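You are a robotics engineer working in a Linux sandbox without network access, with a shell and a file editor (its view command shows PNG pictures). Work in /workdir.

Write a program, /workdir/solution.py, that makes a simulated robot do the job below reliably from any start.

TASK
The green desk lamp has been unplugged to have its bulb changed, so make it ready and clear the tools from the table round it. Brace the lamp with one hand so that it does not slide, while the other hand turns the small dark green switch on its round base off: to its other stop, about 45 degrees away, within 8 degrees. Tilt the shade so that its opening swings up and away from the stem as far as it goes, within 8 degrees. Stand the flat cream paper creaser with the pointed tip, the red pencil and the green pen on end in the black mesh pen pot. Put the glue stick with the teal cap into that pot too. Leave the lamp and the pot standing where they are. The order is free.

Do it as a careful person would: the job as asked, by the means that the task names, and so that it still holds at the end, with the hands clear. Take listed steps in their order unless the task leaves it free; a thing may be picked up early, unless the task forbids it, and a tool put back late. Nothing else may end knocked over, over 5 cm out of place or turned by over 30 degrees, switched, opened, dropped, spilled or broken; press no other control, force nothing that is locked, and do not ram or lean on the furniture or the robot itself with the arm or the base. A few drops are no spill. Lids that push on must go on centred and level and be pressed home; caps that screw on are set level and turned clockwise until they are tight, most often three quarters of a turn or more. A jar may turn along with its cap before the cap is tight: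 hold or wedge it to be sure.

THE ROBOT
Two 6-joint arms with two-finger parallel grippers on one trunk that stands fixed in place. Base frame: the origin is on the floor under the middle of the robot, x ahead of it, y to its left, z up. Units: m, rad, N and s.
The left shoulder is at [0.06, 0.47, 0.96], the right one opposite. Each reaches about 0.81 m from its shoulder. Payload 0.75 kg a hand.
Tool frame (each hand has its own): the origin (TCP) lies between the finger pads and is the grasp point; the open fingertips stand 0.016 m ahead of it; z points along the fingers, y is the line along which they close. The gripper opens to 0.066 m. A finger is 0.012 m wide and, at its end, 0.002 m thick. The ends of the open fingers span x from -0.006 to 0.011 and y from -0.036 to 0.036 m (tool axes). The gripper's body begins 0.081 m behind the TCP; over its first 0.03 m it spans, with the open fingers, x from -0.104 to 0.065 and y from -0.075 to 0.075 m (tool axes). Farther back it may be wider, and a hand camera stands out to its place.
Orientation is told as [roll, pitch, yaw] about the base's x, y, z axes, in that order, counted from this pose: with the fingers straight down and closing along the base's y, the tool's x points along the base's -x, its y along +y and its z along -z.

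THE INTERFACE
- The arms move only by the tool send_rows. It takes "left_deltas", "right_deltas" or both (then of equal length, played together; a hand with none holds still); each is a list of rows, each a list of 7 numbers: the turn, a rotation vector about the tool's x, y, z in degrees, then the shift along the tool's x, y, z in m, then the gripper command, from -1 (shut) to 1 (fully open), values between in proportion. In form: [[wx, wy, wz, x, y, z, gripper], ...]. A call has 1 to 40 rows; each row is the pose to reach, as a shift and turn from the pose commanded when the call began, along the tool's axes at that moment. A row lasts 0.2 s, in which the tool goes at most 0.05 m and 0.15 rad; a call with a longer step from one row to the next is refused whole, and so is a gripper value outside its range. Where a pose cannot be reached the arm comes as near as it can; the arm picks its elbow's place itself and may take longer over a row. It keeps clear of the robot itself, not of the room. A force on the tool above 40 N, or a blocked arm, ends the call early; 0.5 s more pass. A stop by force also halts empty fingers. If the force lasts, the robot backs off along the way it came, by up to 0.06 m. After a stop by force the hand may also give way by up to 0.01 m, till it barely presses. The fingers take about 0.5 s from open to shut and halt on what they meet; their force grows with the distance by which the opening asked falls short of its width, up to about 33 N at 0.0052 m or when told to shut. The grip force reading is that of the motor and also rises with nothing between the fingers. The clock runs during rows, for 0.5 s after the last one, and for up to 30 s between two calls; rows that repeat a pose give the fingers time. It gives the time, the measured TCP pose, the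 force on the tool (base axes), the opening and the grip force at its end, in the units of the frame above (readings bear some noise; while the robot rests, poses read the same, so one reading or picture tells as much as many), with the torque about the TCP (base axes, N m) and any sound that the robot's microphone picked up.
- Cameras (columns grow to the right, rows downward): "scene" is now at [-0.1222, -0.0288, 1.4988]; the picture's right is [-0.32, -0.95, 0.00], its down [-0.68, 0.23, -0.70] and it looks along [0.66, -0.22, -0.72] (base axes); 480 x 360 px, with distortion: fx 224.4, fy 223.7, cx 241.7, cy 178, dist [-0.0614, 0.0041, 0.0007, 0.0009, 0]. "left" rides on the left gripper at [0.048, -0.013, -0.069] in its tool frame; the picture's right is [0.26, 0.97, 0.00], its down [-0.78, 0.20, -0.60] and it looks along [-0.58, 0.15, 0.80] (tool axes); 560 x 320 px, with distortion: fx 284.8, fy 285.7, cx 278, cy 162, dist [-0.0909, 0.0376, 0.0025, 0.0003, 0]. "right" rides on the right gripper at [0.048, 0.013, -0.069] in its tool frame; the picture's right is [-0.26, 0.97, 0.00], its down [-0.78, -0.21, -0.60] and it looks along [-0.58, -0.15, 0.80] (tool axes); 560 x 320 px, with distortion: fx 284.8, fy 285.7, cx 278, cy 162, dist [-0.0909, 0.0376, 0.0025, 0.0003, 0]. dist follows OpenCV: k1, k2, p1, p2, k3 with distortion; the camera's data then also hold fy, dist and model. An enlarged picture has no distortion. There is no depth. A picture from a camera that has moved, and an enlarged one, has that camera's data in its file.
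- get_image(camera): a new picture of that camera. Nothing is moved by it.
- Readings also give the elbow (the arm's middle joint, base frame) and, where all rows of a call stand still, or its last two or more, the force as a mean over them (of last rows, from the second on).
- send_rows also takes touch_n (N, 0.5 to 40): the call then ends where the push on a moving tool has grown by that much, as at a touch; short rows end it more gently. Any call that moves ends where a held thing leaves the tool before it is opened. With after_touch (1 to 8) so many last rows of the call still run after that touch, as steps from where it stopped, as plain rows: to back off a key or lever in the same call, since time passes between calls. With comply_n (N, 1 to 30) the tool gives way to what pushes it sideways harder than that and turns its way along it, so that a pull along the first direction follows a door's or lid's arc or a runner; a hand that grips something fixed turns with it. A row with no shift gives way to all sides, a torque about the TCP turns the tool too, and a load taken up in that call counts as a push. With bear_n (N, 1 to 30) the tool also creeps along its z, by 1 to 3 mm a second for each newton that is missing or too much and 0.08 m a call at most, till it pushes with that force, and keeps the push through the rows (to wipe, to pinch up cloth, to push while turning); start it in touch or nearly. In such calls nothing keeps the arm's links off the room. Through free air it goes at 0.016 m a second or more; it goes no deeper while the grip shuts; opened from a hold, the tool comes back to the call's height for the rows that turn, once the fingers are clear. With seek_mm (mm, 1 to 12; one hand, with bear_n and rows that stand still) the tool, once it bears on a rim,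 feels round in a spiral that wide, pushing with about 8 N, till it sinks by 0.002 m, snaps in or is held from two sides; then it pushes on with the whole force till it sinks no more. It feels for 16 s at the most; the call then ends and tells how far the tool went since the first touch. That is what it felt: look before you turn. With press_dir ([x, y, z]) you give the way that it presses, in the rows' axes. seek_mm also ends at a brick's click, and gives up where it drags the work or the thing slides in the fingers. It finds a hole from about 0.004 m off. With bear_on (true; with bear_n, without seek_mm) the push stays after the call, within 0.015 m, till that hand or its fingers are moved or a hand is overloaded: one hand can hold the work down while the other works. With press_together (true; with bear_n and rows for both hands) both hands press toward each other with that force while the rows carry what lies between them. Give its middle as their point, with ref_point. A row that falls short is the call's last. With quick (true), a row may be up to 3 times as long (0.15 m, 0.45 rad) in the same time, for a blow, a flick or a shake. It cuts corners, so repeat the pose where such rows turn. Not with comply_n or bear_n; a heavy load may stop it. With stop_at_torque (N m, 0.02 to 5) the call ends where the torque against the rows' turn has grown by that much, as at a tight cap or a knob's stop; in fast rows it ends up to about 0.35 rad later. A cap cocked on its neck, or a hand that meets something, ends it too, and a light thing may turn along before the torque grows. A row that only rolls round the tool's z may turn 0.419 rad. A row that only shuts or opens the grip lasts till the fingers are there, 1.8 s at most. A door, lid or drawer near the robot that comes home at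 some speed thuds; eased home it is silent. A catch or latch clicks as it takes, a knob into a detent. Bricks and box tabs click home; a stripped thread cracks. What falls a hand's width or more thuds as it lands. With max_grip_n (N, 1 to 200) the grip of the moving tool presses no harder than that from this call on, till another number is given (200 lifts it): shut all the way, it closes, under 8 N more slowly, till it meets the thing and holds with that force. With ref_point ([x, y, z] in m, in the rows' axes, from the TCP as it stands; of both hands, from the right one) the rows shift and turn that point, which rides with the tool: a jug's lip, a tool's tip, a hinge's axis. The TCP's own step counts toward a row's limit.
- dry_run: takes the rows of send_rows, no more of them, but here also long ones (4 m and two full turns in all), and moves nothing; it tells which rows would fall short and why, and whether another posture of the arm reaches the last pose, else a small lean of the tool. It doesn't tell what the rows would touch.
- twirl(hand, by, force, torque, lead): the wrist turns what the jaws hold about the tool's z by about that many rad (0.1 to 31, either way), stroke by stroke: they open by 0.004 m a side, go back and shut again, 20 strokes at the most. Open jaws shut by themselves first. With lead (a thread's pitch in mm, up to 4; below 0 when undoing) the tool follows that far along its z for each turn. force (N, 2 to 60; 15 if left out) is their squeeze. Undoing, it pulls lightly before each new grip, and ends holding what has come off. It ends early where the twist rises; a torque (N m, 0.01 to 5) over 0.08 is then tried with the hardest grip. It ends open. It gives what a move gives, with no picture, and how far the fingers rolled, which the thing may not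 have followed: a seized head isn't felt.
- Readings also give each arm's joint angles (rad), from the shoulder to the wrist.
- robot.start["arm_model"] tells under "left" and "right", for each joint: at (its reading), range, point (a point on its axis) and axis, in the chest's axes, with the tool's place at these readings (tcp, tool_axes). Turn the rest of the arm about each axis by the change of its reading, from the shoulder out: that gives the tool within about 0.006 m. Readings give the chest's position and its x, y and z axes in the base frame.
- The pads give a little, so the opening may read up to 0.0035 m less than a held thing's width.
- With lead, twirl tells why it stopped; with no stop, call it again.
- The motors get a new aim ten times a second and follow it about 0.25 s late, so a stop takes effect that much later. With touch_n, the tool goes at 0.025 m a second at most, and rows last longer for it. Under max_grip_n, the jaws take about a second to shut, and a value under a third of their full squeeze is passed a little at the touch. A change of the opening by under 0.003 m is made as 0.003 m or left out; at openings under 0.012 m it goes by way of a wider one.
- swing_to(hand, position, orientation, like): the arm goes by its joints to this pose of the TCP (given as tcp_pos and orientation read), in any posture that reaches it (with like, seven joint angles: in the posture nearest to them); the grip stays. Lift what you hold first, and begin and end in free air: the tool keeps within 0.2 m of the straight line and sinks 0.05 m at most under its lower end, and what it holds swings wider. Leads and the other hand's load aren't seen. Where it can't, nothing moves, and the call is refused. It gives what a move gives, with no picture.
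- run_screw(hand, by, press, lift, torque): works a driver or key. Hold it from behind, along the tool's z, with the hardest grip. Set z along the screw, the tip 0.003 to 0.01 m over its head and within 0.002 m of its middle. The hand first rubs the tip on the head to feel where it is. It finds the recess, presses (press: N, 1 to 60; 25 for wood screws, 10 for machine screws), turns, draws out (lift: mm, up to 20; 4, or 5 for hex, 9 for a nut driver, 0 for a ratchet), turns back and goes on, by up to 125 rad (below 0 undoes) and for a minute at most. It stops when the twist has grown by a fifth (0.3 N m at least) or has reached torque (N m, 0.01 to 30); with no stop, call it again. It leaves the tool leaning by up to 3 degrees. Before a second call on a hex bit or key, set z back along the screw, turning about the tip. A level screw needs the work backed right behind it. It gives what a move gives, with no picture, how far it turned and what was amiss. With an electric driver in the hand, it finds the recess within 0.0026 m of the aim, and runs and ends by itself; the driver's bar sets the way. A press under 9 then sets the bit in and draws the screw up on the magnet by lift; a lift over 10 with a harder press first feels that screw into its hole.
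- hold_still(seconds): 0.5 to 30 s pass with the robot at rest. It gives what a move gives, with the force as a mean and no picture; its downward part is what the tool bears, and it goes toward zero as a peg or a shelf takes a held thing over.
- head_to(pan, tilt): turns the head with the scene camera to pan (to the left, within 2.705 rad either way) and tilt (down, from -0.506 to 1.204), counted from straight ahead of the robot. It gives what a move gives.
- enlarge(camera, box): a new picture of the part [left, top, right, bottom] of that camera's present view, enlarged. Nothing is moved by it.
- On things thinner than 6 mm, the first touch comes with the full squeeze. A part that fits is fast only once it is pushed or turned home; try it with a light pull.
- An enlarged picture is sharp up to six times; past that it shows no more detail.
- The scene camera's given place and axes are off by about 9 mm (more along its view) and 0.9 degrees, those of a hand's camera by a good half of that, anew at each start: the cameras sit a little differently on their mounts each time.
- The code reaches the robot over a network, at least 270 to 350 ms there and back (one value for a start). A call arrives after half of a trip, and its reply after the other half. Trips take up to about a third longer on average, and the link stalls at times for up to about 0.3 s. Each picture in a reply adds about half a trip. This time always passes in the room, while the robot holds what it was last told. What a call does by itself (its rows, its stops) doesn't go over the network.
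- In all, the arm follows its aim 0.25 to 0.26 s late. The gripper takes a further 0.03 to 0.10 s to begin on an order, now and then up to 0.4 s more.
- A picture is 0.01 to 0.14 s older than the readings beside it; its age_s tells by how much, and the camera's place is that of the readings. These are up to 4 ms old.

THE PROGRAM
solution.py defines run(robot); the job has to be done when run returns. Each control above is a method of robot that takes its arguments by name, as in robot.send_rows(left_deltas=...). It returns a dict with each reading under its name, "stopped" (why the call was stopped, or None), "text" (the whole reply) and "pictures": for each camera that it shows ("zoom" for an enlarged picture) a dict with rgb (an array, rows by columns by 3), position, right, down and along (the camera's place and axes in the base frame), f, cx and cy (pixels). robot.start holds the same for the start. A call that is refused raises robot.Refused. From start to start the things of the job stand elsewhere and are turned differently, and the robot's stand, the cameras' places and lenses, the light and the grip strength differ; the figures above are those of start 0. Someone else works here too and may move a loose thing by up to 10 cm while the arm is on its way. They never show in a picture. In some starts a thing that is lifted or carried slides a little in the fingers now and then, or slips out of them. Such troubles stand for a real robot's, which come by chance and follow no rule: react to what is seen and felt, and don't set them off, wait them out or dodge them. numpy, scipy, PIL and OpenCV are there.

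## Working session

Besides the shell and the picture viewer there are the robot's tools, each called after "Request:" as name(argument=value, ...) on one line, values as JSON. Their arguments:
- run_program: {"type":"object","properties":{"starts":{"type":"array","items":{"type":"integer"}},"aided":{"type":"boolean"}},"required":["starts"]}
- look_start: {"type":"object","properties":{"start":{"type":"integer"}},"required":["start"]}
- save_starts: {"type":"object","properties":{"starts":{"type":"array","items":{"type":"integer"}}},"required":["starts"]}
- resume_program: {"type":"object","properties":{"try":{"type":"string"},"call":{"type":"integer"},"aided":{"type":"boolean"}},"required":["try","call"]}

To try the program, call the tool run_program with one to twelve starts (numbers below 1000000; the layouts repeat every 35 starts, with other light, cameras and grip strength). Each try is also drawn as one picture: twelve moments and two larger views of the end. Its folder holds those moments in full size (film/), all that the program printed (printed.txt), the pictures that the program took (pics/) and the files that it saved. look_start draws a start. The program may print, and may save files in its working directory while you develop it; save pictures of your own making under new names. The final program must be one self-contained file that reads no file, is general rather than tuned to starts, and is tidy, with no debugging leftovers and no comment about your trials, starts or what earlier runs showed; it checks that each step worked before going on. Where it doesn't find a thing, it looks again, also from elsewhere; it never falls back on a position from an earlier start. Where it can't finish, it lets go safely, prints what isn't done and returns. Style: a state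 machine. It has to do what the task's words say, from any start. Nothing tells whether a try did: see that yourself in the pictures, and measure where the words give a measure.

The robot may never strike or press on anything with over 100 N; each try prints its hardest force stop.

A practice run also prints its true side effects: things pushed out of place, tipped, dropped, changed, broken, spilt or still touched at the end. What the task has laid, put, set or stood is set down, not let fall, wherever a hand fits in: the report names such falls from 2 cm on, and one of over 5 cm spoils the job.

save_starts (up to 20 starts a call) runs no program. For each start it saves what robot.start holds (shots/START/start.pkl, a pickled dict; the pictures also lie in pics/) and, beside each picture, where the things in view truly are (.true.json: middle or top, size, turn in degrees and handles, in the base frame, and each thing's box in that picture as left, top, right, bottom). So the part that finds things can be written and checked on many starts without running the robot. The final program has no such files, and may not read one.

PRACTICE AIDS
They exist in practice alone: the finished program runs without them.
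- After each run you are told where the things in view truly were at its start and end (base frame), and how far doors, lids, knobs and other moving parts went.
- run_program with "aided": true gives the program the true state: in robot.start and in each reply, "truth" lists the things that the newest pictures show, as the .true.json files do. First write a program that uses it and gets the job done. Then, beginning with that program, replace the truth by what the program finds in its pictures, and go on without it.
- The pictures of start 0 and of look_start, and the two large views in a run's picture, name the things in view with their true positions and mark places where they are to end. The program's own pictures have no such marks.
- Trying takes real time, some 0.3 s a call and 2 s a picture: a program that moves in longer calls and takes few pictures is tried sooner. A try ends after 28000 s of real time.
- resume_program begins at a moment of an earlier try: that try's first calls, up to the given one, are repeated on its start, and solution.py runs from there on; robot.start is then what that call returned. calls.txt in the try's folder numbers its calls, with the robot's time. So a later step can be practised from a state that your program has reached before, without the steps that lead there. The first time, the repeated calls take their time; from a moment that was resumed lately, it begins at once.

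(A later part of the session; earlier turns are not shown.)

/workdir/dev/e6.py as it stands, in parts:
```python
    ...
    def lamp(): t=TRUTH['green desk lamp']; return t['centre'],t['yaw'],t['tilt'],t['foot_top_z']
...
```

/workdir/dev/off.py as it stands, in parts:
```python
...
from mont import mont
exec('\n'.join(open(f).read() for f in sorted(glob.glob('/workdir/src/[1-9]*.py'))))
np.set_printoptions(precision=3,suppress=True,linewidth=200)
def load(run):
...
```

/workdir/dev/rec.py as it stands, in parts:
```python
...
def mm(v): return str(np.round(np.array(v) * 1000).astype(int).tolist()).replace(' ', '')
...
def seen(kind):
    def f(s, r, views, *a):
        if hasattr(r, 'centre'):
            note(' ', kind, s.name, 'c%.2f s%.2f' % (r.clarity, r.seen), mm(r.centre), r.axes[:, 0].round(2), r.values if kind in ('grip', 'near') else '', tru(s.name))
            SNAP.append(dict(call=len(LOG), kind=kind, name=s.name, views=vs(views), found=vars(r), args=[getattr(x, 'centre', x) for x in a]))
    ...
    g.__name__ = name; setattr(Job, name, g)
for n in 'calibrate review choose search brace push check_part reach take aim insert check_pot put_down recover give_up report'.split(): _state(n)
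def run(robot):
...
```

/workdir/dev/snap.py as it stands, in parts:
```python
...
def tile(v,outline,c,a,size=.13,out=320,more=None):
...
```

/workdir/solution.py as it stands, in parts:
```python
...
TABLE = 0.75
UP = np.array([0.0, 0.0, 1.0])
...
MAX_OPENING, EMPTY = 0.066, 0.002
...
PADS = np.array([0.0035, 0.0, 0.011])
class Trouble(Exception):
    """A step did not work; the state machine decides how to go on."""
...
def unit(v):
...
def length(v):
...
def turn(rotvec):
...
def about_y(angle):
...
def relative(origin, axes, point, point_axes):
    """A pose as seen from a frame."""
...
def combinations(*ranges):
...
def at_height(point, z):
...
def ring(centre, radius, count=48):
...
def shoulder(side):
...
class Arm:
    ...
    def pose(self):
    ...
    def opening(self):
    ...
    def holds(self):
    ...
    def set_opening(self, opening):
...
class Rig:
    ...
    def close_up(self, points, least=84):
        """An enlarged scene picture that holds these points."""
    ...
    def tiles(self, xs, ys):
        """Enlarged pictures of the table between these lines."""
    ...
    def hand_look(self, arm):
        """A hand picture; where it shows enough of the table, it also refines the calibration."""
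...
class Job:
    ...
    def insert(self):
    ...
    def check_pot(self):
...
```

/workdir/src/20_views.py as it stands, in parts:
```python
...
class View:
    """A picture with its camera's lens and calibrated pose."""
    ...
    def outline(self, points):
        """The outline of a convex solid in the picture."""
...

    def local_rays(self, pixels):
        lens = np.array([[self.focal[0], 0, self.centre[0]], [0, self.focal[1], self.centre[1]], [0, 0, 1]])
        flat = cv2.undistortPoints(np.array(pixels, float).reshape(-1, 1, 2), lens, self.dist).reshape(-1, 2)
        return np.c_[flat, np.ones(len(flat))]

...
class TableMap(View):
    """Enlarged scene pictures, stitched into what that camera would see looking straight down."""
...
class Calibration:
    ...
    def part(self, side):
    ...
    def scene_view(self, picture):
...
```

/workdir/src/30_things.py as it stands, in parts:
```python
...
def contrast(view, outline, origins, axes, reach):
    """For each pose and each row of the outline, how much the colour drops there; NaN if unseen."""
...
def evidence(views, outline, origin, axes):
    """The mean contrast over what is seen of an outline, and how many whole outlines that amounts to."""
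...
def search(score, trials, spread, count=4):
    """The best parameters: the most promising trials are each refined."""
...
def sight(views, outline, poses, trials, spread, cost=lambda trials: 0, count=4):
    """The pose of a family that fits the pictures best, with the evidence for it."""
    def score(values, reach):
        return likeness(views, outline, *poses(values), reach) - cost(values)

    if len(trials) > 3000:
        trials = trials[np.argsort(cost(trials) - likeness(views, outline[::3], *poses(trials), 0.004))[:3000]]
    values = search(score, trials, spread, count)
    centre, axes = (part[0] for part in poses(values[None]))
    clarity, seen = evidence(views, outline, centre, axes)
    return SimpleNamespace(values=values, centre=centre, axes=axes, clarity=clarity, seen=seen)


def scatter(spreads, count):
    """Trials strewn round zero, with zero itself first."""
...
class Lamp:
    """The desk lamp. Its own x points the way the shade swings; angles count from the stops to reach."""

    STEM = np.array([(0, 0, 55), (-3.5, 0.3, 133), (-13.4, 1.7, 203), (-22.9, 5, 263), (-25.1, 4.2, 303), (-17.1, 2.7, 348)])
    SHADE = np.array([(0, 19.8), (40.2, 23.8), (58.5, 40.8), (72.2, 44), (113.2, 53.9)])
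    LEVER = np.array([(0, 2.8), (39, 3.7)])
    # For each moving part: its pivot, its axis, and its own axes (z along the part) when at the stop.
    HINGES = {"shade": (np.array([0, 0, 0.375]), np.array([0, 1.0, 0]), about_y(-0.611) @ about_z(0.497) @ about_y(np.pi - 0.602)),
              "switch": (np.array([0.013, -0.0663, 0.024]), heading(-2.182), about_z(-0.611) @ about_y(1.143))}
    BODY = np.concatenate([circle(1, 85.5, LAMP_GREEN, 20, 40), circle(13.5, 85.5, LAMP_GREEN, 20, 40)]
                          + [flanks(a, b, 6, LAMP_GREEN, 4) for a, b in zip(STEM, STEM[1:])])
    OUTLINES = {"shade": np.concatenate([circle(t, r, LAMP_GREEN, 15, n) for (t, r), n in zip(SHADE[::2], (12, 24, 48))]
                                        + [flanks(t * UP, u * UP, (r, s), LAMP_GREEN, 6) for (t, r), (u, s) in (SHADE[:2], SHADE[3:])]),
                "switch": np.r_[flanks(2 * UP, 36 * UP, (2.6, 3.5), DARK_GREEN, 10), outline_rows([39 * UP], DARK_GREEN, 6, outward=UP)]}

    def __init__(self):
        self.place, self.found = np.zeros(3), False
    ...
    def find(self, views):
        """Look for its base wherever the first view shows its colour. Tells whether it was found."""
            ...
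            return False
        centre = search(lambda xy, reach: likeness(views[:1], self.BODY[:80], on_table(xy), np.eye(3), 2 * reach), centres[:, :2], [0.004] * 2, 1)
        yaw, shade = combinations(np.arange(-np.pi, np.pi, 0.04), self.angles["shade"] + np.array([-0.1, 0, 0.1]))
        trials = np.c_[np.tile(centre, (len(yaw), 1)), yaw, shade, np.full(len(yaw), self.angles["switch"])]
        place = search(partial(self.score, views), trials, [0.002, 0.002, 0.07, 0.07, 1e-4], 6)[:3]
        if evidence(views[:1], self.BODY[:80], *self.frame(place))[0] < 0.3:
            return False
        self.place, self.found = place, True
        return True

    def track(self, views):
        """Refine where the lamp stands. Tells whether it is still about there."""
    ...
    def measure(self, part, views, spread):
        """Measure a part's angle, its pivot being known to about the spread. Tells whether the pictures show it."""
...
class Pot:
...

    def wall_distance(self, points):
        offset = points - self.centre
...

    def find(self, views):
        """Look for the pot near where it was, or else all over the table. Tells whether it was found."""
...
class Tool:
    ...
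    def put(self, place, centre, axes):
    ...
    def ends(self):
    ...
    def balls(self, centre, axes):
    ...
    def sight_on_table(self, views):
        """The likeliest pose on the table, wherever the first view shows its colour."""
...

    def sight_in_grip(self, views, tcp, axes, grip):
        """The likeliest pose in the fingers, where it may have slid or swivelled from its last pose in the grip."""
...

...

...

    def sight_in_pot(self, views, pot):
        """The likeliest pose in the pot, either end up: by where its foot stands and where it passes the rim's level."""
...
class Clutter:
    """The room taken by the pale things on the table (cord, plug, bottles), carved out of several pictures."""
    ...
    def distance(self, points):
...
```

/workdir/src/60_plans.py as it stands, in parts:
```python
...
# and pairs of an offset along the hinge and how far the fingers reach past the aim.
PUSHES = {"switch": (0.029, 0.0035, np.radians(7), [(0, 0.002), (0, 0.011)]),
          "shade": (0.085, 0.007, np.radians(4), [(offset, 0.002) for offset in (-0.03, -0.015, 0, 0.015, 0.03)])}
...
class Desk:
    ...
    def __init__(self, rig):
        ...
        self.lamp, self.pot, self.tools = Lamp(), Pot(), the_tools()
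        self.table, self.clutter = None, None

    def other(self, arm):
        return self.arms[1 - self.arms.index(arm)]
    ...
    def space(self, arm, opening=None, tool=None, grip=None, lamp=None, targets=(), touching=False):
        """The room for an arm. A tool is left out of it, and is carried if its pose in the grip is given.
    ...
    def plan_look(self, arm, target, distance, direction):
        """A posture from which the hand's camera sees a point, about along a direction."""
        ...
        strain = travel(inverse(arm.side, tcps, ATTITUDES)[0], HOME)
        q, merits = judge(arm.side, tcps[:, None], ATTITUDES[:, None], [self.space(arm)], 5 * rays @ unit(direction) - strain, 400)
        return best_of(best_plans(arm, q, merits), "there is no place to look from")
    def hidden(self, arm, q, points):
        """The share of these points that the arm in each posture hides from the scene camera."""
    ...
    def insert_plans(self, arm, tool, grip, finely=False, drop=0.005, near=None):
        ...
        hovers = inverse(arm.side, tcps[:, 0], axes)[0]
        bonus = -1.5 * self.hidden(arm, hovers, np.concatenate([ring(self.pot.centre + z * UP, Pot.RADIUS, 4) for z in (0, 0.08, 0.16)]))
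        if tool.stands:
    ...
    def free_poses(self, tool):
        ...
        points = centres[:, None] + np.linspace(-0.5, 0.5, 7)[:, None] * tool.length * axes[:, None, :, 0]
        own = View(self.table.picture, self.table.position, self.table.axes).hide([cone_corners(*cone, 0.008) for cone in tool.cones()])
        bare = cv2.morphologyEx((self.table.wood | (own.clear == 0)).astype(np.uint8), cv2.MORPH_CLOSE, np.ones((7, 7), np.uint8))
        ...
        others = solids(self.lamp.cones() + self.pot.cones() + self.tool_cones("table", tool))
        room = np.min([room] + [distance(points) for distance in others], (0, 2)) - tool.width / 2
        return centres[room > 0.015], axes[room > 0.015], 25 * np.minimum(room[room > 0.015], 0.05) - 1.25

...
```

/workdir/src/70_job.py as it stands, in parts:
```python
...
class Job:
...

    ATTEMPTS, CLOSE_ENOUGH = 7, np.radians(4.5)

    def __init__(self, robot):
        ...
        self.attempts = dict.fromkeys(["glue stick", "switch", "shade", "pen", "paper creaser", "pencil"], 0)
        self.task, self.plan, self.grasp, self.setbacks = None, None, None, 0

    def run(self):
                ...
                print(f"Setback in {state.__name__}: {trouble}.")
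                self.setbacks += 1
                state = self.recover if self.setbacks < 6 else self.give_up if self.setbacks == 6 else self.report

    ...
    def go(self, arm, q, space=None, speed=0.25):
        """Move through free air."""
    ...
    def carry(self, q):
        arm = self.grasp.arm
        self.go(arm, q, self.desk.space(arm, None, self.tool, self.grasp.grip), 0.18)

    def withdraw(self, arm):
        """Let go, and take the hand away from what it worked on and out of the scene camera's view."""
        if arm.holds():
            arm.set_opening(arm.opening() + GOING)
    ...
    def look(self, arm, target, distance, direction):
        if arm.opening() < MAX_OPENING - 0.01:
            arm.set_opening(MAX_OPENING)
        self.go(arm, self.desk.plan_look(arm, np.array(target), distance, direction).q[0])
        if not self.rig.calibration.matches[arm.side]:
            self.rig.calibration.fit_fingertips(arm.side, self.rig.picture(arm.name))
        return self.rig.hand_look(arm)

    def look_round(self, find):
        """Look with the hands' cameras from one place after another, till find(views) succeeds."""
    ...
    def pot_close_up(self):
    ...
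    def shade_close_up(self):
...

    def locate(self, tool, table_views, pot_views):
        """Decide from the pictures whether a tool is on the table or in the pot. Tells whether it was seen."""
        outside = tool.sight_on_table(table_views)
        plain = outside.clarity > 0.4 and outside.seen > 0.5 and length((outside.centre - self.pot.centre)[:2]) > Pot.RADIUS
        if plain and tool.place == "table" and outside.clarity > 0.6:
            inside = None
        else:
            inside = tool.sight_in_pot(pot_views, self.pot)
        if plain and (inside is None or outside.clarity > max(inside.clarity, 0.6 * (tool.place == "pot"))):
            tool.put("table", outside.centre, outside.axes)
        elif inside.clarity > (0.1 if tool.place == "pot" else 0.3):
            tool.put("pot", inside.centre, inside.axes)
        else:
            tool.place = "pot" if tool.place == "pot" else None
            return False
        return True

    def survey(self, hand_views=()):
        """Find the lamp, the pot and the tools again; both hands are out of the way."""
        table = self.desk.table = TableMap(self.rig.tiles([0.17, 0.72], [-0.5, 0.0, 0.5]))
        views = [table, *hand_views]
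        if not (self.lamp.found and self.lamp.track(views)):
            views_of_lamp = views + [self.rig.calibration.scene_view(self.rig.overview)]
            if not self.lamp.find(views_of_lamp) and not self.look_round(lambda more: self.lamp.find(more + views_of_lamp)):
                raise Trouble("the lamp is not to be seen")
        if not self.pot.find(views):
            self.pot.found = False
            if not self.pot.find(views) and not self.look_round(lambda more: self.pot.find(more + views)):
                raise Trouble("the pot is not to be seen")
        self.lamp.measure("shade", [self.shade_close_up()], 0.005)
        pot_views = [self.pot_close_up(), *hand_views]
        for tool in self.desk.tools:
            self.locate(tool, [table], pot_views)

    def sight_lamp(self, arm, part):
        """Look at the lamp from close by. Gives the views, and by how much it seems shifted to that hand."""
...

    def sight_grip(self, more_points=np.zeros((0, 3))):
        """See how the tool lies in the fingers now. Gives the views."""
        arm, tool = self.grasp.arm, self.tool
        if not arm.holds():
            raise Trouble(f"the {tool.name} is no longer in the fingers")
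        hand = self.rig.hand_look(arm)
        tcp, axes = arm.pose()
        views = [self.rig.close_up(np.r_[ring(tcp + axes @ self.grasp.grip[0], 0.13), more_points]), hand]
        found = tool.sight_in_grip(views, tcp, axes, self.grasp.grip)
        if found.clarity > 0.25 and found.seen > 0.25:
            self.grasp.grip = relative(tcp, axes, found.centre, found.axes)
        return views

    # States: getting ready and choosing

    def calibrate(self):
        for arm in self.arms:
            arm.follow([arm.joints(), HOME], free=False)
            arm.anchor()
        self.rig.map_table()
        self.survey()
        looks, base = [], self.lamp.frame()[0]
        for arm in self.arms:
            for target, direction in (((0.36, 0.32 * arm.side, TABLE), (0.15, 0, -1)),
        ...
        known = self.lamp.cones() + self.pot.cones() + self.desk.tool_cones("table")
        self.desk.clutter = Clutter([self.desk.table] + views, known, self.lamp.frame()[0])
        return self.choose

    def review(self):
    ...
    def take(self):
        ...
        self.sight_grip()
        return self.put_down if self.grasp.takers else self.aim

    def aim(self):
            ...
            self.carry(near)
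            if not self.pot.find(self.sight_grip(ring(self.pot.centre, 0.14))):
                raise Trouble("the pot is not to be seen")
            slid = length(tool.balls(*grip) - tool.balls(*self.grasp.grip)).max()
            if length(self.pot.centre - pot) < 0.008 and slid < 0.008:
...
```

```bash
cd /workdir && python3 - <<'E'
import re
def sub(f,a,b):
    s=open(f).read(); assert s.count(a)==1,(f,a,s.count(a)); open(f,'w').write(s.replace(a,b))
T='src/30_things.py'
sub(T,'about_y(1.143))','about_y(1.083))')
sub(T,'''        yaw, shade = combinations(np.arange(-np.pi, np.pi, 0.04), self.angles["shade"] + np.array([-0.1, 0, 0.1]))
        trials = np.c_[np.tile(centre, (len(yaw), 1)), yaw, shade, np.full(len(yaw), self.angles["switch"])]
        place = search(partial(self.score, views), trials, [0.002, 0.002, 0.07, 0.07, 1e-4], 6)[:3]
        if evidence(views[:1], self.BODY[:80], *self.frame(place))[0] < 0.3:
            return False
        self.place, self.found = place, True
        return True
''','''        if evidence(views[:1], self.BODY[:80], at_height(centre, TABLE), np.eye(3))[0] < 0.3:
            return False
        yaw, shade = combinations(np.arange(-np.pi, np.pi, 0.04), self.angles["shade"] + np.array([-0.1, 0, 0.1]))
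        trials = np.c_[np.tile(centre, (len(yaw), 1)), yaw, shade, np.full(len(yaw), self.angles["switch"])]
        yaw = search(partial(self.score, views), trials, [0.002, 0.002, 0.07, 0.07, 1e-4], 6)[2]
        self.place, self.found = np.r_[centre, yaw], True
        return True
''')
s=open(T).read()
a=s.index('    def sight_in_grip'); b=s.index('    def sight_in_pot')
s=s[:a]+'''    def sight_in_grip(self, scene, hand, tcp, axes, grip):
        """The likeliest pose in the fingers, where it may have slid or swivelled from its last pose in the grip.

        A pose scores by the length of edge that it explains. Trials hold three shifts and two turns
        in the grip, and by how much the whole hand seems shifted to the scene camera.
        """
        spreads = np.array([0.01, 0.002, 0.004, 0.2, 0.02, 0.003, 0.003, 0.003])
        frame = np.array([grip[1][:, 0], [0, 1, 0], np.cross(grip[1][:, 0], [0, 1, 0])])
        lengthwise = np.abs(self.outline[:, 6]) < 0.5

        def poses(steps):
            swivel = turn(steps[:, 3:5] @ frame[1:])
            centres = PADS + np.einsum("nij,nj->ni", swivel, grip[0] - PADS + steps[:, :3] @ frame)
            return tcp + centres @ axes.T, axes @ swivel @ grip[1]

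        def explained(view, centres, tool_axes, reach, usual_distance):
            rays = centres[:, None] + self.outline[:, :3] @ np.swapaxes(tool_axes, 1, 2) - view.position
            slant = np.where(lengthwise, length(np.cross(unit(rays), tool_axes[:, None, :, 0])), 1)
            weight = slant * usual_distance / np.maximum(length(rays), 0.05)
            return np.nansum((contrast(view, self.outline, centres, tool_axes, reach) - 0.3) * weight, 1) / len(self.outline)

        def score(steps, reach):
            centres, tool_axes = poses(steps)
            cost = np.log1p((steps[:, :4] / spreads[:4] * [3, 1, 1, 3]) ** 2).sum(1) + length(steps[:, 4:] / spreads[4:]) ** 2 / 2
            return (explained(scene, centres + steps[:, 5:], tool_axes, reach, length(tcp - scene.position))
                    + explained(hand, centres, tool_axes, 0.6 * reach, 0.07) - 0.015 * cost)

        trials = np.r_[scatter(spreads / 3, 1000), scatter(spreads * [1.5, 0.5, 1, 1.5, 0.5, 0.5, 0.5, 0.5], 5000)]
        values = search(score, trials, [0.002, 0.001, 0.0015, 0.03, 0.01, 0.002, 0.002, 0.002])
        return sighting([scene, hand], self.outline, poses, values)

'''+s[b:]
open(T,'w').write(s)
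sub(T,'''    values = search(score, trials, spread, count)
    centre, axes = (part[0] for part in poses(values[None]))
''','''    return sighting(views, outline, poses, search(score, trials, spread, count))


def sighting(views, outline, poses, values):
    centre, axes = (part[0] for part in poses(values[None]))
''')
sub(T,'''    def wall_distance(self, points):''','''    def hidden(self, view):
        return evidence([view], self.OUTLINE, self.centre, np.eye(3))[1] < 0.6

    def wall_distance(self, points):''')

P='src/60_plans.py'
sub(P,'(0.029, 0.0035, np.radians(7),','(0.029, 0.0035, np.radians(9),')
sub(P,'''        self.table, self.clutter = None, None
''','''        self.table, self.clutter = None, None
        self.footholds = np.zeros((0, 3))
''')
sub(P,'''[self.space(arm)], 5 * rays''','''[self.space(arm, MAX_OPENING)], 5 * rays''')
sub(P,'''        room = np.min([room] + [distance(points) for distance in others], (0, 2)) - tool.width / 2
''','''        # The floor looks like the table, whose front edge is only known to lie before the places where things have lain.
        ahead = points[..., None, :] - self.footholds
        inward = (ahead[..., 0] - 0.2 * np.abs(ahead[..., 1])).max(-1) + 0.015
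        room = np.min([room, inward] + [distance(points) for distance in others], (0, 2)) - tool.width / 2
''')
sub(P,'''bonus = -1.5 * self.hidden(arm, hovers, np.concatenate([ring(self.pot.centre + z * UP, Pot.RADIUS, 4) for z in (0, 0.08, 0.16)]))''',
 '''bonus = -2 * self.hidden(arm, hovers, np.concatenate([ring(self.pot.centre + z * UP, 0.03, 4) for z in (0.02, 0.1, 0.15)]))''')

J='src/70_job.py'
sub(J,'np.radians(4.5)','np.radians(5)')
sub(J,'''                self.setbacks += 1
''','''                self.failed, self.setbacks = state, self.setbacks + 1
''')
sub(J,'''        self.task, self.plan, self.grasp, self.setbacks = None, None, None, 0
''','''        self.task, self.plan, self.grasp = None, None, None
        self.failed, self.setbacks = None, 0
''')
sub(J,'''        if arm.opening() < MAX_OPENING - 0.01:
            arm.set_opening(MAX_OPENING)
        self.go(arm, self.desk.plan_look(arm, np.array(target), distance, direction).q[0])
''','''        self.go(arm, self.desk.plan_look(arm, np.array(target), distance, direction).q[0])
        if arm.opening() < MAX_OPENING - 0.01:
            arm.set_opening(MAX_OPENING)
''')
s=open(J).read()
a=s.index('    def locate'); b=s.index('    def sight_lamp')
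s=s[:a]+'''    def locate(self, tool, table_views, pot_views):
        """Decide from the pictures whether a tool is on the table or in the pot. Tells whether it was seen."""
        outside = tool.sight_on_table(table_views)
        plain = outside.clarity > 0.5 and outside.seen > 0.5 and length((outside.centre - self.pot.centre)[:2]) > Pot.RADIUS
        inside = None if plain and tool.place == "table" else tool.sight_in_pot(pot_views, self.pot)
        if plain and (inside is None or outside.clarity > inside.clarity + 0.2):
            tool.put("table", outside.centre, outside.axes)
        elif inside.clarity > (0.2 if tool.place == "pot" else 0.3):
            tool.put("pot", inside.centre, inside.axes)
        else:
            tool.place = None
        return tool.place is not None

    def survey(self, hand_views=(), pot_view=None):
        """Find the lamp, the pot and the tools again, those in the pot only if there is a view into it."""
        table = self.desk.table = TableMap(self.rig.tiles([0.17, 0.72], [-0.5, 0.0, 0.5]))
        views, stood = [table, *hand_views], self.pot.centre
        if not (self.desk.clutter and self.lamp.track(views)):
            views_of_lamp = views + [self.rig.calibration.scene_view(self.rig.overview)]
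            if not self.lamp.find(views_of_lamp) and not self.look_round(lambda more: self.lamp.find(more + views_of_lamp)):
                raise Trouble("the lamp is not to be seen")
        if not self.pot.find([table]):
            self.pot.found = False
            if not self.pot.find([table]) and not self.look_round(self.pot.find):
                raise Trouble("the pot is not to be seen")
        self.lamp.measure("shade", [self.shade_close_up()], 0.005)
        pot_views = [self.pot_close_up(), pot_view] if pot_view else [table]
        for tool in self.desk.tools:
            if tool.place == "pot" and not pot_view:
                tool.centre = tool.centre + self.pot.centre - stood
            else:
                self.locate(tool, [table, pot_view] if tool.place == "pot" else [table], pot_views)

'''+s[b:]
a=s.index('    def sight_grip'); b=s.index('    # States: getting ready')
s=s[:a]+'''    def sight_grip(self, more_points=np.zeros((0, 3))):
        """See how the tool lies in the fingers now. Gives the scene camera's view."""
        arm, tool = self.grasp.arm, self.tool
        if not arm.holds():
            raise Trouble(f"the {tool.name} is no longer in the fingers")
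        hand = self.rig.hand_look(arm).unmasked()
        tcp, axes = arm.pose()
        scene = self.rig.close_up(np.r_[ring(tcp + axes @ self.grasp.grip[0], 0.13), more_points])
        found = tool.sight_in_grip(scene, hand, tcp, axes, self.grasp.grip)
        if found.clarity > 0.25 and length(tool.balls(found.centre, found.axes) - tool.balls(*self.held_pose())).max() > 0.006:
            self.grasp.grip = relative(tcp, axes, found.centre, found.axes)
        return scene

    def held_pose(self):
        tcp, axes = self.grasp.arm.pose()
        return tcp + axes @ self.grasp.grip[0], axes @ self.grasp.grip[1]

    def sight_grip_and_pot(self):
        scene = self.sight_grip(ring(self.pot.centre, 0.14))
        if not self.pot.find([scene]) and not self.pot.hidden(scene):
            raise Trouble("the pot is not to be seen")

'''+s[b:]
open(J,'w').write(s)
sub(J,'''        self.desk.clutter = Clutter([self.desk.table] + views, known, self.lamp.frame()[0])
''','''        self.desk.clutter = Clutter([self.desk.table] + views, known, self.lamp.frame()[0])
        self.desk.footholds = np.array([end for cone in known for end in cone[:2] if end[2] < TABLE + 0.015])
''')
sub(J,'''            if not self.pot.find(self.sight_grip(ring(self.pot.centre, 0.14))):
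                raise Trouble("the pot is not to be seen")
''','''            self.sight_grip_and_pot()
''')
sub(J,'''        tcp, axes = arm.pose()
        tool.put("pot", tcp + axes @ self.grasp.grip[0], axes @ self.grasp.grip[1])
''','''        self.sight_grip_and_pot()
        tool.put("hand", *self.held_pose())
        foot = min(tool.ends(), key=lambda end: end[2])
        if length((foot - self.pot.centre)[:2]) > Pot.RADIUS - 0.002 or foot[2] > plan.feet[2] + 0.018:
            raise Trouble(f"the {tool.name} did not go down into the pot")
        return self.release

    def release(self):
        tool, arm, plan = self.tool, self.grasp.arm, self.plan
        tool.place = "pot"
''')
sub(J,'''        arm = self.grasp.arm
        self.withdraw(arm)
        view = self.look(self.arms[0], self.pot.centre + 0.08 * UP, 0.27, (0, -0.35, -1))
        self.withdraw(self.arms[0])
        self.survey([view])
''','''        arm = min(self.arms, key=lambda arm: length(shoulder(arm.side) - self.pot.centre))
        self.withdraw(self.desk.other(arm))
        view = self.look(arm, self.pot.centre + 0.08 * UP, 0.27, (0, -0.35 * arm.side, -1))
        self.withdraw(arm)
        self.survey(pot_view=view)
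''')
sub(J,'''                return self.put_down
            self.tool.place = None''','''                return self.aim if self.failed == self.insert and self.setbacks < 3 else self.put_down
            self.tool.place = None''')
sub('src/20_views.py','''    def local_rays(self, pixels):''','''    def unmasked(self):
        return View(self.picture, self.position, self.axes)

    def local_rays(self, pixels):''')
sub(P,'View(self.table.picture, self.table.position, self.table.axes).hide','self.table.unmasked().hide')
R='dev/rec.py'
sub(R,"    def f(s, r, views, *a):\n","    def f(s, r, views, *a):\n        if kind == 'grip': views, a = [views, a[0]], a[1:]\n")
sub(R,"r.values if kind in ('grip', 'near') else ''","mm(r.values * [1, 1, 1, .0573, .0573, 1, 1, 1]) if kind == 'grip' else mm(r.values * [1, 1, .0573]) if kind == 'near' else ''")
sub(R,"aim insert check_pot","aim insert release check_pot")
E
cat src/*.py dev/rec.py > solution.py && python3 -c "import solution" && cat dev/fake.py dev/p2.py
```

```text
from off import *
import truth as TR
def fake(s):
    T=TR.truth(s); robot=SimpleNamespace(start=TR.start(s)); rig=Rig(robot); rig.state=dict(rig.state)
    for h in SIDES: rig.state[h+'_joint angles']=list(np.insert(HOME,2,0))
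    rig.table=TableMap([rig.calibration.scene_view(robot.start['pictures']['scene'])])
    d=Desk(rig); d.table=rig.table; L=T['green desk lamp']; d.lamp.place=np.r_[L['centre'][:2],np.radians(L['yaw']-90)]
    d.pot.centre=at_height(T['pen pot']['centre'],TABLE); d.clutter=SimpleNamespace(distance=lambda p:np.ones(p.shape[:-1]))
    for t in d.tools:
        tt=T.get(t.name.replace('paper creaser','bone folder'))
        if tt is None: continue
        c,a=t.resting(np.array([[*tt['centre'][:2],np.radians(tt['yaw'])]]),t.stands); t.put('table',c[0],a[0])
    return d,T
def att(R): 
    z=R[:,2]; return f"az{np.degrees(bearing(z)):.0f} t{np.degrees(np.arccos(np.clip(-z[2],-1,1))):.0f}"
from fake import *
for s in map(int,sys.argv[1:]):
    d,T=fake(s); msg=f"{s} pot{d.pot.centre[:2]}"
    for t in d.tools:
        if t.place is None: msg+=' | ?'; continue
        t0=time.time()
        try:
            g=d.plan_grasp(t); A=forward(g.arm.side,g.q[2])[1]; msg+=f" | {g.arm.name[0]}{'R' if g.takers else ''} {g.merit:.1f} {att(A)}"
            if not g.takers:
                p=d.gentlest_insert(g.arm,t,g.grip,finely=True)[0]; msg+=f" >{p.merit:.1f} {att(p.axes)}"
                t.put('pot',p.tcps[3]+p.axes@g.grip[0],p.axes@g.grip[1])
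            else: t.place=None
        except Trouble as e: msg+=' | NONE'; t.place=None
        msg+=f' {time.time()-t0:.0f}s'; d.lamp.angles['shade']=0
    print(msg,flush=True)
```

```bash
cd /workdir && cat > dev/sub.py <<'E'
def sub(f,a,b):
    f='/workdir/src/'+{'G':'10_geometry','V':'20_views','T':'30_things','S':'40_planning','A':'50_arm','P':'60_plans','J':'70_job','R':'../dev/rec'}[f]+'.py'
    s=open(f).read()
    if isinstance(a,tuple):
        i=s.index(a[0]); j=s.index(a[1],i+1); s=s[:i]+b+s[j:]
    else:
        assert s.count(a)==1,(f,a,s.count(a)); s=s.replace(a,b)
    open(f,'w').write(s)
E
python3 - <<'E'
import sys; sys.path.insert(0,'dev')
from sub import sub
sub('J',('    def locate','    def survey'),'''    def locate(self, tool, table_views, pot_views=()):
        """Decide from the pictures whether a tool is on the table or in the pot. Tells whether it was seen."""
        outside = tool.sight_on_table(table_views)
        plain = outside.clarity > 0.5 and outside.seen > 0.5 and length((outside.centre - self.pot.centre)[:2]) > Pot.RADIUS
        inside = None if plain and tool.place == "table" else tool.sight_in_pot(pot_views or table_views, self.pot)
        if plain and (inside is None or outside.clarity > inside.clarity + 0.2):
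            tool.put("table", outside.centre, outside.axes)
        elif pot_views and inside.clarity > (0.2 if tool.place == "pot" else 0.3):
            tool.put("pot", inside.centre, inside.axes)
        else:
            tool.place = None
        return tool.place is not None

''')
sub('J',('        pot_views = [self.pot_close_up(), pot_view] if','    def sight_lamp'),'''        pot_views = [self.pot_close_up(), pot_view] if pot_view else []
        for tool in self.desk.tools:
            if tool.place == "pot" and not pot_view:
                tool.centre = tool.centre + self.pot.centre - stood
            else:
                self.locate(tool, [table] + pot_views[1:] * (tool.place != "table"), pot_views)

    def survey_with_pot(self):
        arm = min(self.arms, key=lambda arm: length(shoulder(arm.side) - self.pot.centre))
        self.withdraw(self.desk.other(arm))
        view = self.look(arm, self.pot.centre + 0.08 * UP, 0.27, (0, -0.35 * arm.side, -1))
        self.withdraw(arm)
        self.survey(pot_view=view)

''')
sub('J',('    def check_pot','    def put_down'),'''    def check_pot(self):
        self.survey_with_pot()
        return self.choose

''')
sub('J','''        if not self.look_round(lambda views: self.locate(tool, views, views)):''','''        self.survey_with_pot()
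        if not tool.place and not self.look_round(partial(self.locate, tool)):''')
E
cat src/*.py dev/rec.py > solution.py && python3 -c "import solution"
```

```text
(no output)
```

Request:
run_program(starts=[0,1,2,3,4,5,6,7], aided=true)

```text
start 0: the program ran to its end; ended at 949 s after 327 calls; force stops 1, the hardest at 40 N; side effects: none; picture: runs/012_start0/film.png
truly, at the start (base frame, m): green desk lamp middle [0.53, -0.03, 0.939], turned -90.0 degrees; lamp switch middle [0.512, 0.039, 0.79], turned to 45.0 degrees (shut 0.0, open 45.0); lamp shade middle [0.492, -0.05, 1.063], turned to 0.1 degrees (shut -35.0, open 20.0); bone folder middle [0.522, -0.172, 0.752], turned 163.0 degrees; pen pot middle [0.44, 0.14, 0.799], turned 108.0 degrees; pencil middle [0.321, 0.111, 0.754], turned 112.0 degrees; pen middle [0.353, -0.069, 0.755], turned 175.0 degrees; glue stick middle [0.411, -0.014, 0.798], turned 170.0 degrees
truly, at the end (base frame, m): green desk lamp middle [0.529, -0.032, 0.939], turned -90.0 degrees; lamp switch middle [0.504, 0.043, 0.782], turned to -0.0 degrees (shut 0.0, open 45.0); lamp shade middle [0.462, -0.051, 1.094], turned to -34.0 degrees (shut -35.0, open 20.0); bone folder middle [0.43, 0.149, 0.827], turned -99.0 degrees; pen pot middle [0.442, 0.132, 0.799], turned 129.0 degrees; pencil middle [0.463, 0.128, 0.828], turned -53.0 degrees; pen middle [0.448, 0.13, 0.812], turned 129.0 degrees; glue stick middle [0.443, 0.108, 0.802], turned -160.0 degrees
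truly, parts that move: lamp switch turns from 0 (shut) to 45 (open) degrees: 45 at the start, 0 to 45 on the way, -0 at the end; lamp shade turns from -35 (shut) to 20 (open) degrees: 0.1 at the start, -35 to 0.7 on the way, -34 at the end
Setback in insert: the paper creaser did not go down into the pot.
Setback in aim: there is no way into the pot with the paper creaser.
Setback in insert: the paper creaser did not go down into the pot.
Setback in aim: there is no way into the pot with the paper creaser.
Setback in reach: the paper creaser is not where it was.
Setback in insert: the right arm was stopped: stopped in row 19 (right hand): the force on the tool passed its limit at 40 N (the readings are from after the stop); the commanded pose is now the measured one.
The job is done.

start 1: the program ran to its end; ended at 755 s after 267 calls; force stops 0; side effects: none; picture: runs/012_start1/film.png
truly, at the start (base frame, m): green desk lamp middle [0.469, -0.044, 0.939], turned -171.0 degrees; lamp switch middle [0.535, -0.015, 0.79], turned to 45.0 degrees (shut 0.0, open 45.0); lamp shade middle [0.443, -0.01, 1.063], turned to 0.0 degrees (shut -35.0, open 20.0); bone folder middle [0.458, -0.267, 0.752], turned -76.0 degrees; pen pot middle [0.372, 0.276, 0.799], turned 96.0 degrees; pencil middle [0.329, 0.158, 0.754], turned 17.0 degrees; pen middle [0.358, 0.092, 0.755], turned -172.0 degrees; glue stick middle [0.332, -0.014, 0.798], turned 167.0 degrees
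truly, at the end (base frame, m): green desk lamp middle [0.472, -0.048, 0.939], turned -171.0 degrees; lamp switch middle [0.542, -0.011, 0.782], turned to -0.0 degrees (shut 0.0, open 45.0); lamp shade middle [0.443, 0.014, 1.092], turned to -31.6 degrees (shut -35.0, open 20.0); bone folder middle [0.354, 0.255, 0.839], turned 93.0 degrees; pen pot middle [0.372, 0.276, 0.799], turned 96.0 degrees; pencil middle [0.354, 0.274, 0.826], turned 46.0 degrees; pen middle [0.38, 0.255, 0.818], turned 9.0 degrees; glue stick middle [0.376, 0.272, 0.802], turned -173.0 degrees
truly, parts that move: lamp switch turns from 0 (shut) to 45 (open) degrees: 45 at the start, 0 to 45 on the way, -0 at the end; lamp shade turns from -35 (shut) to 20 (open) degrees: 0 at the start, -35 to 1.4 on the way, -31.6 at the end; glue gun trigger slides from 0 (shut) to 12 (open) mm: -0 at the start, -0 to -0 on the way, -0 at the end; glue gun switch slides from 0 (shut) to 7 (open) mm: 0 at the start, 0 to 0 on the way, 0 at the end
Setback in reach: the paper creaser is not where it was.
The job is done.

start 2: the program ran to its end; ended at 836 s after 292 calls; force stops 0; side effects: none; picture: runs/012_start2/film.png
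truly, at the start (base frame, m): green desk lamp middle [0.58, -0.03, 0.939], turned -90.0 degrees; lamp shade middle [0.542, -0.05, 1.063], turned to 0.1 degrees (shut -35.0, open 20.0); bone folder middle [0.519, -0.294, 0.752], turned -157.0 degrees; pen pot middle [0.508, 0.257, 0.799], turned 99.0 degrees; pencil middle [0.405, 0.169, 0.754], turned 120.0 degrees; pen middle [0.349, -0.038, 0.755], turned -72.0 degrees; glue stick middle [0.468, -0.079, 0.798], turned 4.0 degrees
truly, at the end (base frame, m): green desk lamp middle [0.581, -0.031, 0.939], turned -91.0 degrees; lamp switch middle [0.557, 0.045, 0.782], turned to -0.0 degrees (shut 0.0, open 45.0); lamp shade middle [0.515, -0.049, 1.093], turned to -33.0 degrees (shut -35.0, open 20.0); bone folder middle [0.487, 0.242, 0.829], turned 95.0 degrees; pen pot middle [0.505, 0.257, 0.799], turned 99.0 degrees; pencil middle [0.528, 0.263, 0.83], turned -15.0 degrees; pen middle [0.5, 0.237, 0.816], turned 146.0 degrees; glue stick middle [0.509, 0.251, 0.803], turned -18.0 degrees
truly, parts that move: lamp shade turns from -35 (shut) to 20 (open) degrees: 0.1 at the start, -35 to 0.8 on the way, -33 at the end; lamp switch turns from 0 (shut) to 45 (open) degrees: 45 at the start, 0 to 45 on the way, -0 at the end; glue gun switch slides from 0 (shut) to 7 (open) mm: 0 at the start, 0 to 0 on the way, 0 at the end; glue gun trigger slides from 0 (shut) to 12 (open) mm: -0 at the start, -0 to -0 on the way, -0 at the end
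Setback in insert: the glue stick did not go down into the pot.
Setback in insert: the glue stick did not go down into the pot.
Setback in reach: the pen is not where it was.
The job is done.

start 3: the program ran to its end; ended at 696 s after 245 calls; force stops 0; side effects: none; picture: runs/012_start3/film.png
truly, at the start (base frame, m): green desk lamp middle [0.506, -0.047, 0.939], turned -2.0 degrees; lamp switch middle [0.436, -0.062, 0.79], turned to 45.0 degrees (shut 0.0, open 45.0); lamp shade middle [0.524, -0.086, 1.063], turned to 0.0 degrees (shut -35.0, open 20.0); bone folder middle [0.485, -0.286, 0.752], turned -107.0 degrees; pen pot middle [0.496, 0.248, 0.799], turned 10.0 degrees; pencil middle [0.299, 0.256, 0.754], turned 87.0 degrees; pen middle [0.383, 0.096, 0.755], turned -28.0 degrees; glue stick middle [0.337, -0.059, 0.798], turned -98.0 degrees
truly, at the end (base frame, m): green desk lamp middle [0.507, -0.047, 0.939], turned 2.0 degrees; lamp switch middle [0.433, -0.075, 0.782], turned to -0.0 degrees (shut 0.0, open 45.0); lamp shade middle [0.528, -0.111, 1.091], turned to -30.7 degrees (shut -35.0, open 20.0); bone folder middle [0.484, 0.233, 0.83], turned 110.0 degrees; pen pot middle [0.496, 0.248, 0.799], turned 10.0 degrees; pencil middle [0.488, 0.237, 0.839], turned 95.0 degrees; pen middle [0.498, 0.23, 0.814], turned 165.0 degrees; glue stick middle [0.503, 0.246, 0.802], turned -36.0 degrees
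truly, parts that move: lamp switch turns from 0 (shut) to 45 (open) degrees: 45 at the start, 0 to 45 on the way, -0 at the end; lamp shade turns from -35 (shut) to 20 (open) degrees: 0 at the start, -31.1 to 0.7 on the way, -30.7 at the end; glue gun switch slides from 0 (shut) to 7 (open) mm: 0 at the start, 0 to 0 on the way, 0 at the end; glue gun trigger slides from 0 (shut) to 12 (open) mm: -0 at the start, -0 to -0 on the way, -0 at the end
The job is done.

start 4: the program ran to its end; ended at 988 s after 342 calls; force stops 0; side effects: green lamp plug tipped; picture: runs/012_start4/film.png
truly, at the start (base frame, m): green desk lamp middle [0.547, -0.035, 0.941], turned 135.0 degrees; lamp shade middle [0.559, 0.005, 1.062], turned to 2.5 degrees (shut -35.0, open 20.0); bone folder middle [0.536, -0.206, 0.752], turned 169.0 degrees; pen pot middle [0.446, 0.203, 0.799], turned -104.0 degrees; pencil middle [0.379, 0.286, 0.754], turned -89.0 degrees; pen middle [0.299, -0.056, 0.755], turned -103.0 degrees; glue stick middle [0.382, -0.158, 0.798], turned -94.0 degrees
truly, at the end (base frame, m): green desk lamp middle [0.549, -0.029, 0.941], turned 141.0 degrees; lamp shade middle [0.579, 0.038, 1.095], turned to -34.1 degrees (shut -35.0, open 20.0); bone folder middle [0.444, 0.202, 0.828], turned -101.0 degrees; pen pot middle [0.455, 0.213, 0.799], turned -103.0 degrees; pencil middle [0.468, 0.198, 0.827], turned 150.0 degrees; pen middle [0.445, 0.2, 0.814], turned 118.0 degrees; glue stick middle [0.473, 0.226, 0.802], turned 46.0 degrees
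truly, parts that move: lamp shade turns from -35 (shut) to 20 (open) degrees: 2.5 at the start, -35 to 3.9 on the way, -34.1 at the end; lamp switch turns from 0 (shut) to 45 (open) degrees: 45 at the start, 0 to 45 on the way, -0 at the end; glue gun switch slides from 0 (shut) to 7 (open) mm: 0 at the start, 0 to 0 on the way, 0 at the end; glue gun trigger slides from 0 (shut) to 12 (open) mm: -0 at the start, -0 to -0 on the way, -0 at the end
Setback in take: the fingers missed the paper creaser.
Setback in take: the fingers missed the paper creaser.
The job is done.

start 5: the program ran to its end; ended at 881 s after 308 calls; force stops 0; side effects: none; picture: runs/012_start5/film.png
truly, at the start (base frame, m): green desk lamp middle [0.59, -0.047, 0.939], turned -5.0 degrees; lamp switch middle [0.52, -0.058, 0.79], turned to 45.0 degrees (shut 0.0, open 45.0); lamp shade middle [0.606, -0.086, 1.063], turned to 0.0 degrees (shut -35.0, open 20.0); bone folder middle [0.462, -0.276, 0.752], turned 91.0 degrees; pen pot middle [0.517, 0.349, 0.799], turned 12.0 degrees; pencil middle [0.381, 0.317, 0.754], turned -68.0 degrees; pen middle [0.362, 0.074, 0.755], turned 110.0 degrees; glue stick middle [0.461, -0.102, 0.798], turned 0.0 degrees
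truly, at the end (base frame, m): green desk lamp middle [0.591, -0.043, 0.939], turned -3.0 degrees; lamp switch middle [0.515, -0.065, 0.782], turned to -0.0 degrees (shut 0.0, open 45.0); lamp shade middle [0.608, -0.108, 1.091], turned to -30.9 degrees (shut -35.0, open 20.0); bone folder middle [0.531, 0.331, 0.83], turned -89.0 degrees; pen pot middle [0.516, 0.349, 0.799], turned 13.0 degrees; pencil middle [0.502, 0.327, 0.83], turned 113.0 degrees; pen middle [0.509, 0.325, 0.822], turned -56.0 degrees; glue stick middle [0.507, 0.356, 0.802], turned 22.0 degrees
truly, parts that move: lamp switch turns from 0 (shut) to 45 (open) degrees: 45 at the start, 0 to 45 on the way, -0 at the end; lamp shade turns from -35 (shut) to 20 (open) degrees: 0 at the start, -32.5 to 7.8 on the way, -30.9 at the end; glue gun switch slides from 0 (shut) to 7 (open) mm: 0 at the start, 0 to 0 on the way, 0 at the end; glue gun trigger slides from 0 (shut) to 12 (open) mm: -0 at the start, -0 to -0 on the way, -0 at the end
Setback in put_down: there is no room to lay the glue stick down.
Setback in reach: there is no way to get the glue stick into the pot.
Setback in reach: there is no way to get the glue stick into the pot.
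The job is done.

start 6: the program ran to its end; ended at 729 s after 262 calls; force stops 0; side effects: none; picture: runs/012_start6/film.png
truly, at the start (base frame, m): green desk lamp middle [0.544, -0.055, 0.939], turned 163.0 degrees; lamp switch middle [0.615, -0.058, 0.79], turned to 45.0 degrees (shut 0.0, open 45.0); lamp shade middle [0.536, -0.013, 1.063], turned to 0.1 degrees (shut -35.0, open 20.0); bone folder middle [0.452, -0.321, 0.752], turned 95.0 degrees; pen pot middle [0.49, 0.275, 0.799], turned 45.0 degrees; pencil middle [0.323, 0.246, 0.754], turned 90.0 degrees; pen middle [0.341, 0.051, 0.755], turned 27.0 degrees; glue stick middle [0.306, -0.21, 0.798], turned 50.0 degrees
truly, at the end (base frame, m): green desk lamp middle [0.545, -0.055, 0.939], turned 164.0 degrees; lamp shade middle [0.544, 0.015, 1.095], turned to -34.7 degrees (shut -35.0, open 20.0); bone folder middle [0.471, 0.268, 0.829], turned 73.0 degrees; pen pot middle [0.49, 0.275, 0.799], turned 45.0 degrees; pencil middle [0.482, 0.248, 0.835], turned 90.0 degrees; pen middle [0.491, 0.265, 0.812], turned 148.0 degrees; glue stick middle [0.502, 0.277, 0.804], turned -83.0 degrees
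truly, parts that move: lamp switch turns from 0 (shut) to 45 (open) degrees: 45 at the start, 0 to 45 on the way, -0 at the end; lamp shade turns from -35 (shut) to 20 (open) degrees: 0.1 at the start, -35 to 0.9 on the way, -34.7 at the end; glue gun trigger slides from 0 (shut) to 12 (open) mm: -0 at the start, -0 to -0 on the way, -0 at the end; glue gun switch slides from 0 (shut) to 7 (open) mm: 0 at the start, 0 to 0 on the way, 0 at the end
The job is done.

start 7: the program ran to its end; ended at 803 s after 286 calls; force stops 0; side effects: none; picture: runs/012_start7/film.png
truly, at the start (base frame, m): green desk lamp middle [0.58, 0.02, 0.939], turned -90.0 degrees; lamp shade middle [0.542, 0.0, 1.063], turned to 0.1 degrees (shut -35.0, open 20.0); bone folder middle [0.557, -0.263, 0.752], turned 83.0 degrees; pen pot middle [0.557, 0.177, 0.799], turned -169.0 degrees; pencil middle [0.429, 0.303, 0.754], turned 144.0 degrees; pen middle [0.403, 0.076, 0.755], turned 109.0 degrees; glue stick middle [0.465, -0.064, 0.798], turned -109.0 degrees
truly, at the end (base frame, m): green desk lamp middle [0.579, 0.018, 0.939], turned -79.0 degrees; lamp switch middle [0.54, 0.087, 0.782], turned to -0.0 degrees (shut 0.0, open 45.0); lamp shade middle [0.517, -0.013, 1.095], turned to -34.7 degrees (shut -35.0, open 20.0); bone folder middle [0.561, 0.163, 0.826], turned -72.0 degrees; pen pot middle [0.562, 0.18, 0.799], turned -169.0 degrees; pencil middle [0.549, 0.152, 0.839], turned -74.0 degrees; pen middle [0.579, 0.172, 0.821], turned -4.0 degrees; glue stick middle [0.579, 0.196, 0.802], turned 43.0 degrees
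truly, parts that move: lamp shade turns from -35 (shut) to 20 (open) degrees: 0.1 at the start, -35 to 0.6 on the way, -34.7 at the end; lamp switch turns from 0 (shut) to 45 (open) degrees: 45 at the start, 0 to 45 on the way, -0 at the end
Setback in aim: the pot is not to be seen.
The job is done.
```

View /workdir/runs/012_start4/film.png

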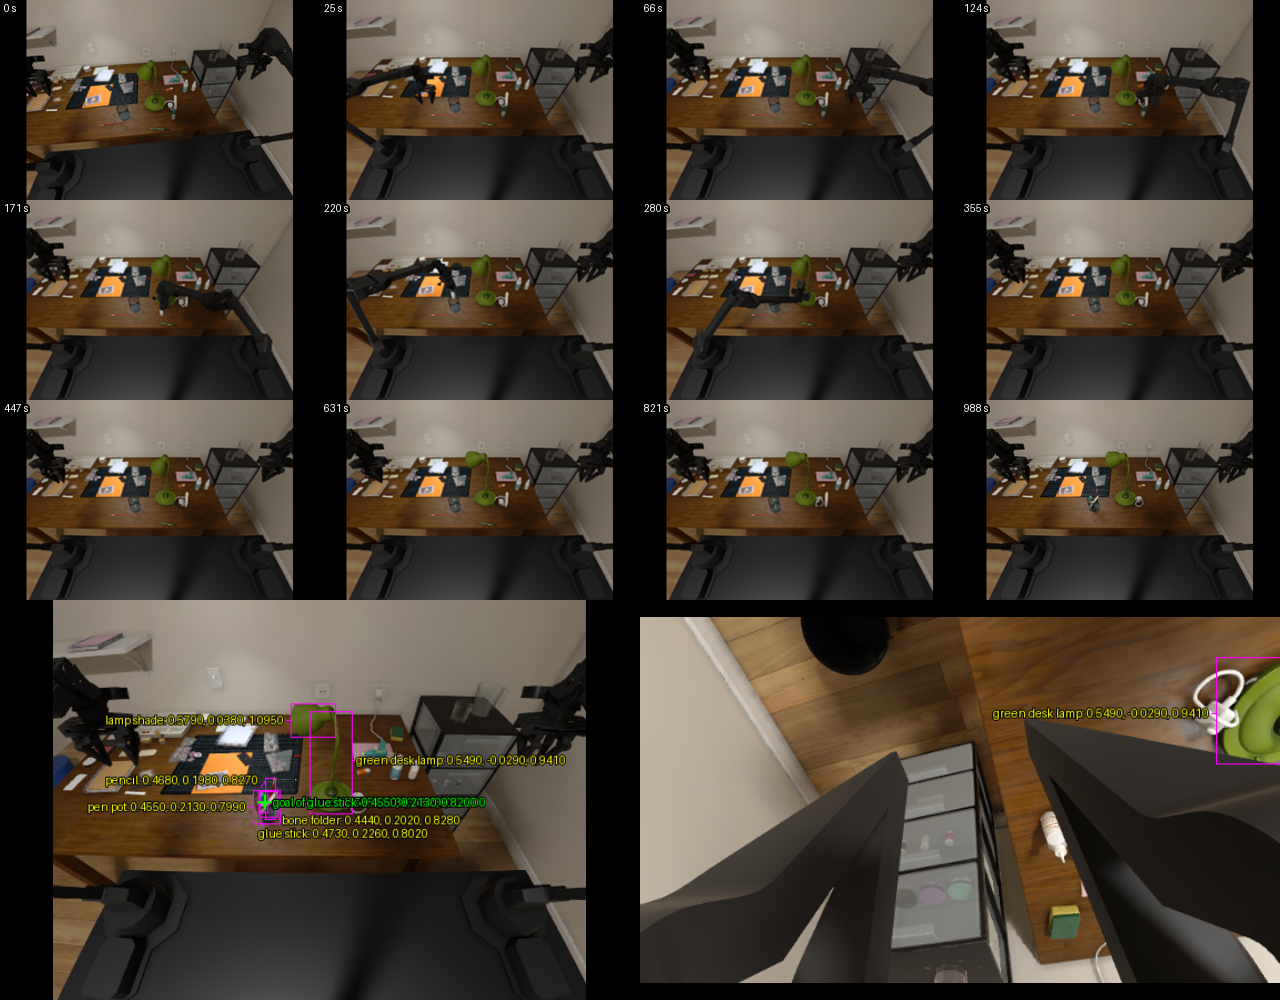

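```bash
cd /workdir && cat > dev/lampmoves.py <<'E'
import sys,pickle,glob,re
import numpy as np
# how the lamp, the pot and other things moved, by state
for r in sorted(glob.glob(f'/workdir/runs/{sys.argv[1]}*')):
    D=pickle.load(open(r+'/log.pkl','rb')); st=[(int(l.split()[0][1:]),' '.join(l.split()[2:4])) for l in open(r+'/notes.txt') if ' == ' in l]
    last={}; out=[]
    for k,e in enumerate(D['log']):
        for t in e['reply'].get('truth',[]):
            if t['name'] not in('green desk lamp','pen pot'): continue
            n=t['name'][-4:].strip(); s=[s for c,s in st if c<=k][-1]; p=np.r_[np.array(t['centre'][:2])*1000,t['yaw']]
            if n in last and np.abs(p-last[n]).max()>0:
                d=p-last[n]; d[2]=(d[2]+180)%360-180
                if out and out[-1][:2]==[n,s]: out[-1][2]+=d
                else: out.append([n,s,d,k+1])
            last[n]=p
    print(r[-9:],'; '.join(f"{n} #{k} {s} {d.round().astype(int).tolist()}".replace(', ',',') for n,s,d,k in out if np.abs(d).max()>1.5))
E
python3 dev/lampmoves.py 012; grep -h ' push ' runs/012_start[47]/notes.txt | grep brace
```

```text
12_start0 lamp #115 push shade [-2,-2,-2]; lamp #125 review shade [3,0,0]; pot #151 insert pen [0,3,-1]; pot #186 insert paper [2,-11,22]
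12_start1 lamp #110 brace switch [0,-2,0]; lamp #159 review shade [2,-4,0]
12_start2 pot #87 release glue [-3,0,0]; lamp #138 brace shade [2,1,0]; lamp #144 push shade [-3,-3,-2]; lamp #154 review shade [3,1,0]
12_start3 lamp #114 push shade [2,0,4]
12_start4 lamp #105 push switch [3,2,1]; lamp #139 push switch [2,2,0]; lamp #157 review switch [-2,1,0]; lamp #197 brace shade [-2,1,2]; lamp #216 review shade [-1,2,0]; lamp #255 take paper [1,-2,1]; pot #299 insert paper [9,10,1]
12_start5 lamp #33 calibrate None [-3,0,-2]; lamp #120 push shade [4,3,4]
12_start6 
12_start7 pot #93 insert glue [3,3,0]; pot #96 release glue [2,0,0]; lamp #145 push shade [-1,-2,11]
#94   push r az45 t30 0.92 [0. 0.] brace l az-36 t70 1.98 [546,-39,834]
#129   push r az45 t30 1.21 [0. 0.] brace l az-84 t70 1.70 [549,-36,834]
#162   push r az60 t60 0.14 [0. 0.] brace l az-24 t60 2.07 [548,-33,828]
#191   push l az0 t105 1.71 [0.015 0.   ] brace r az84 t90 4.57 [538,-46,976]
#106   push l az-30 t30 1.00 [0. 0.] brace r az60 t70 2.02 [583,20,834]
#134   push l az-75 t105 -0.09 [-0.03  0.  ] brace r az24 t90 4.06 [592,19,927]
```

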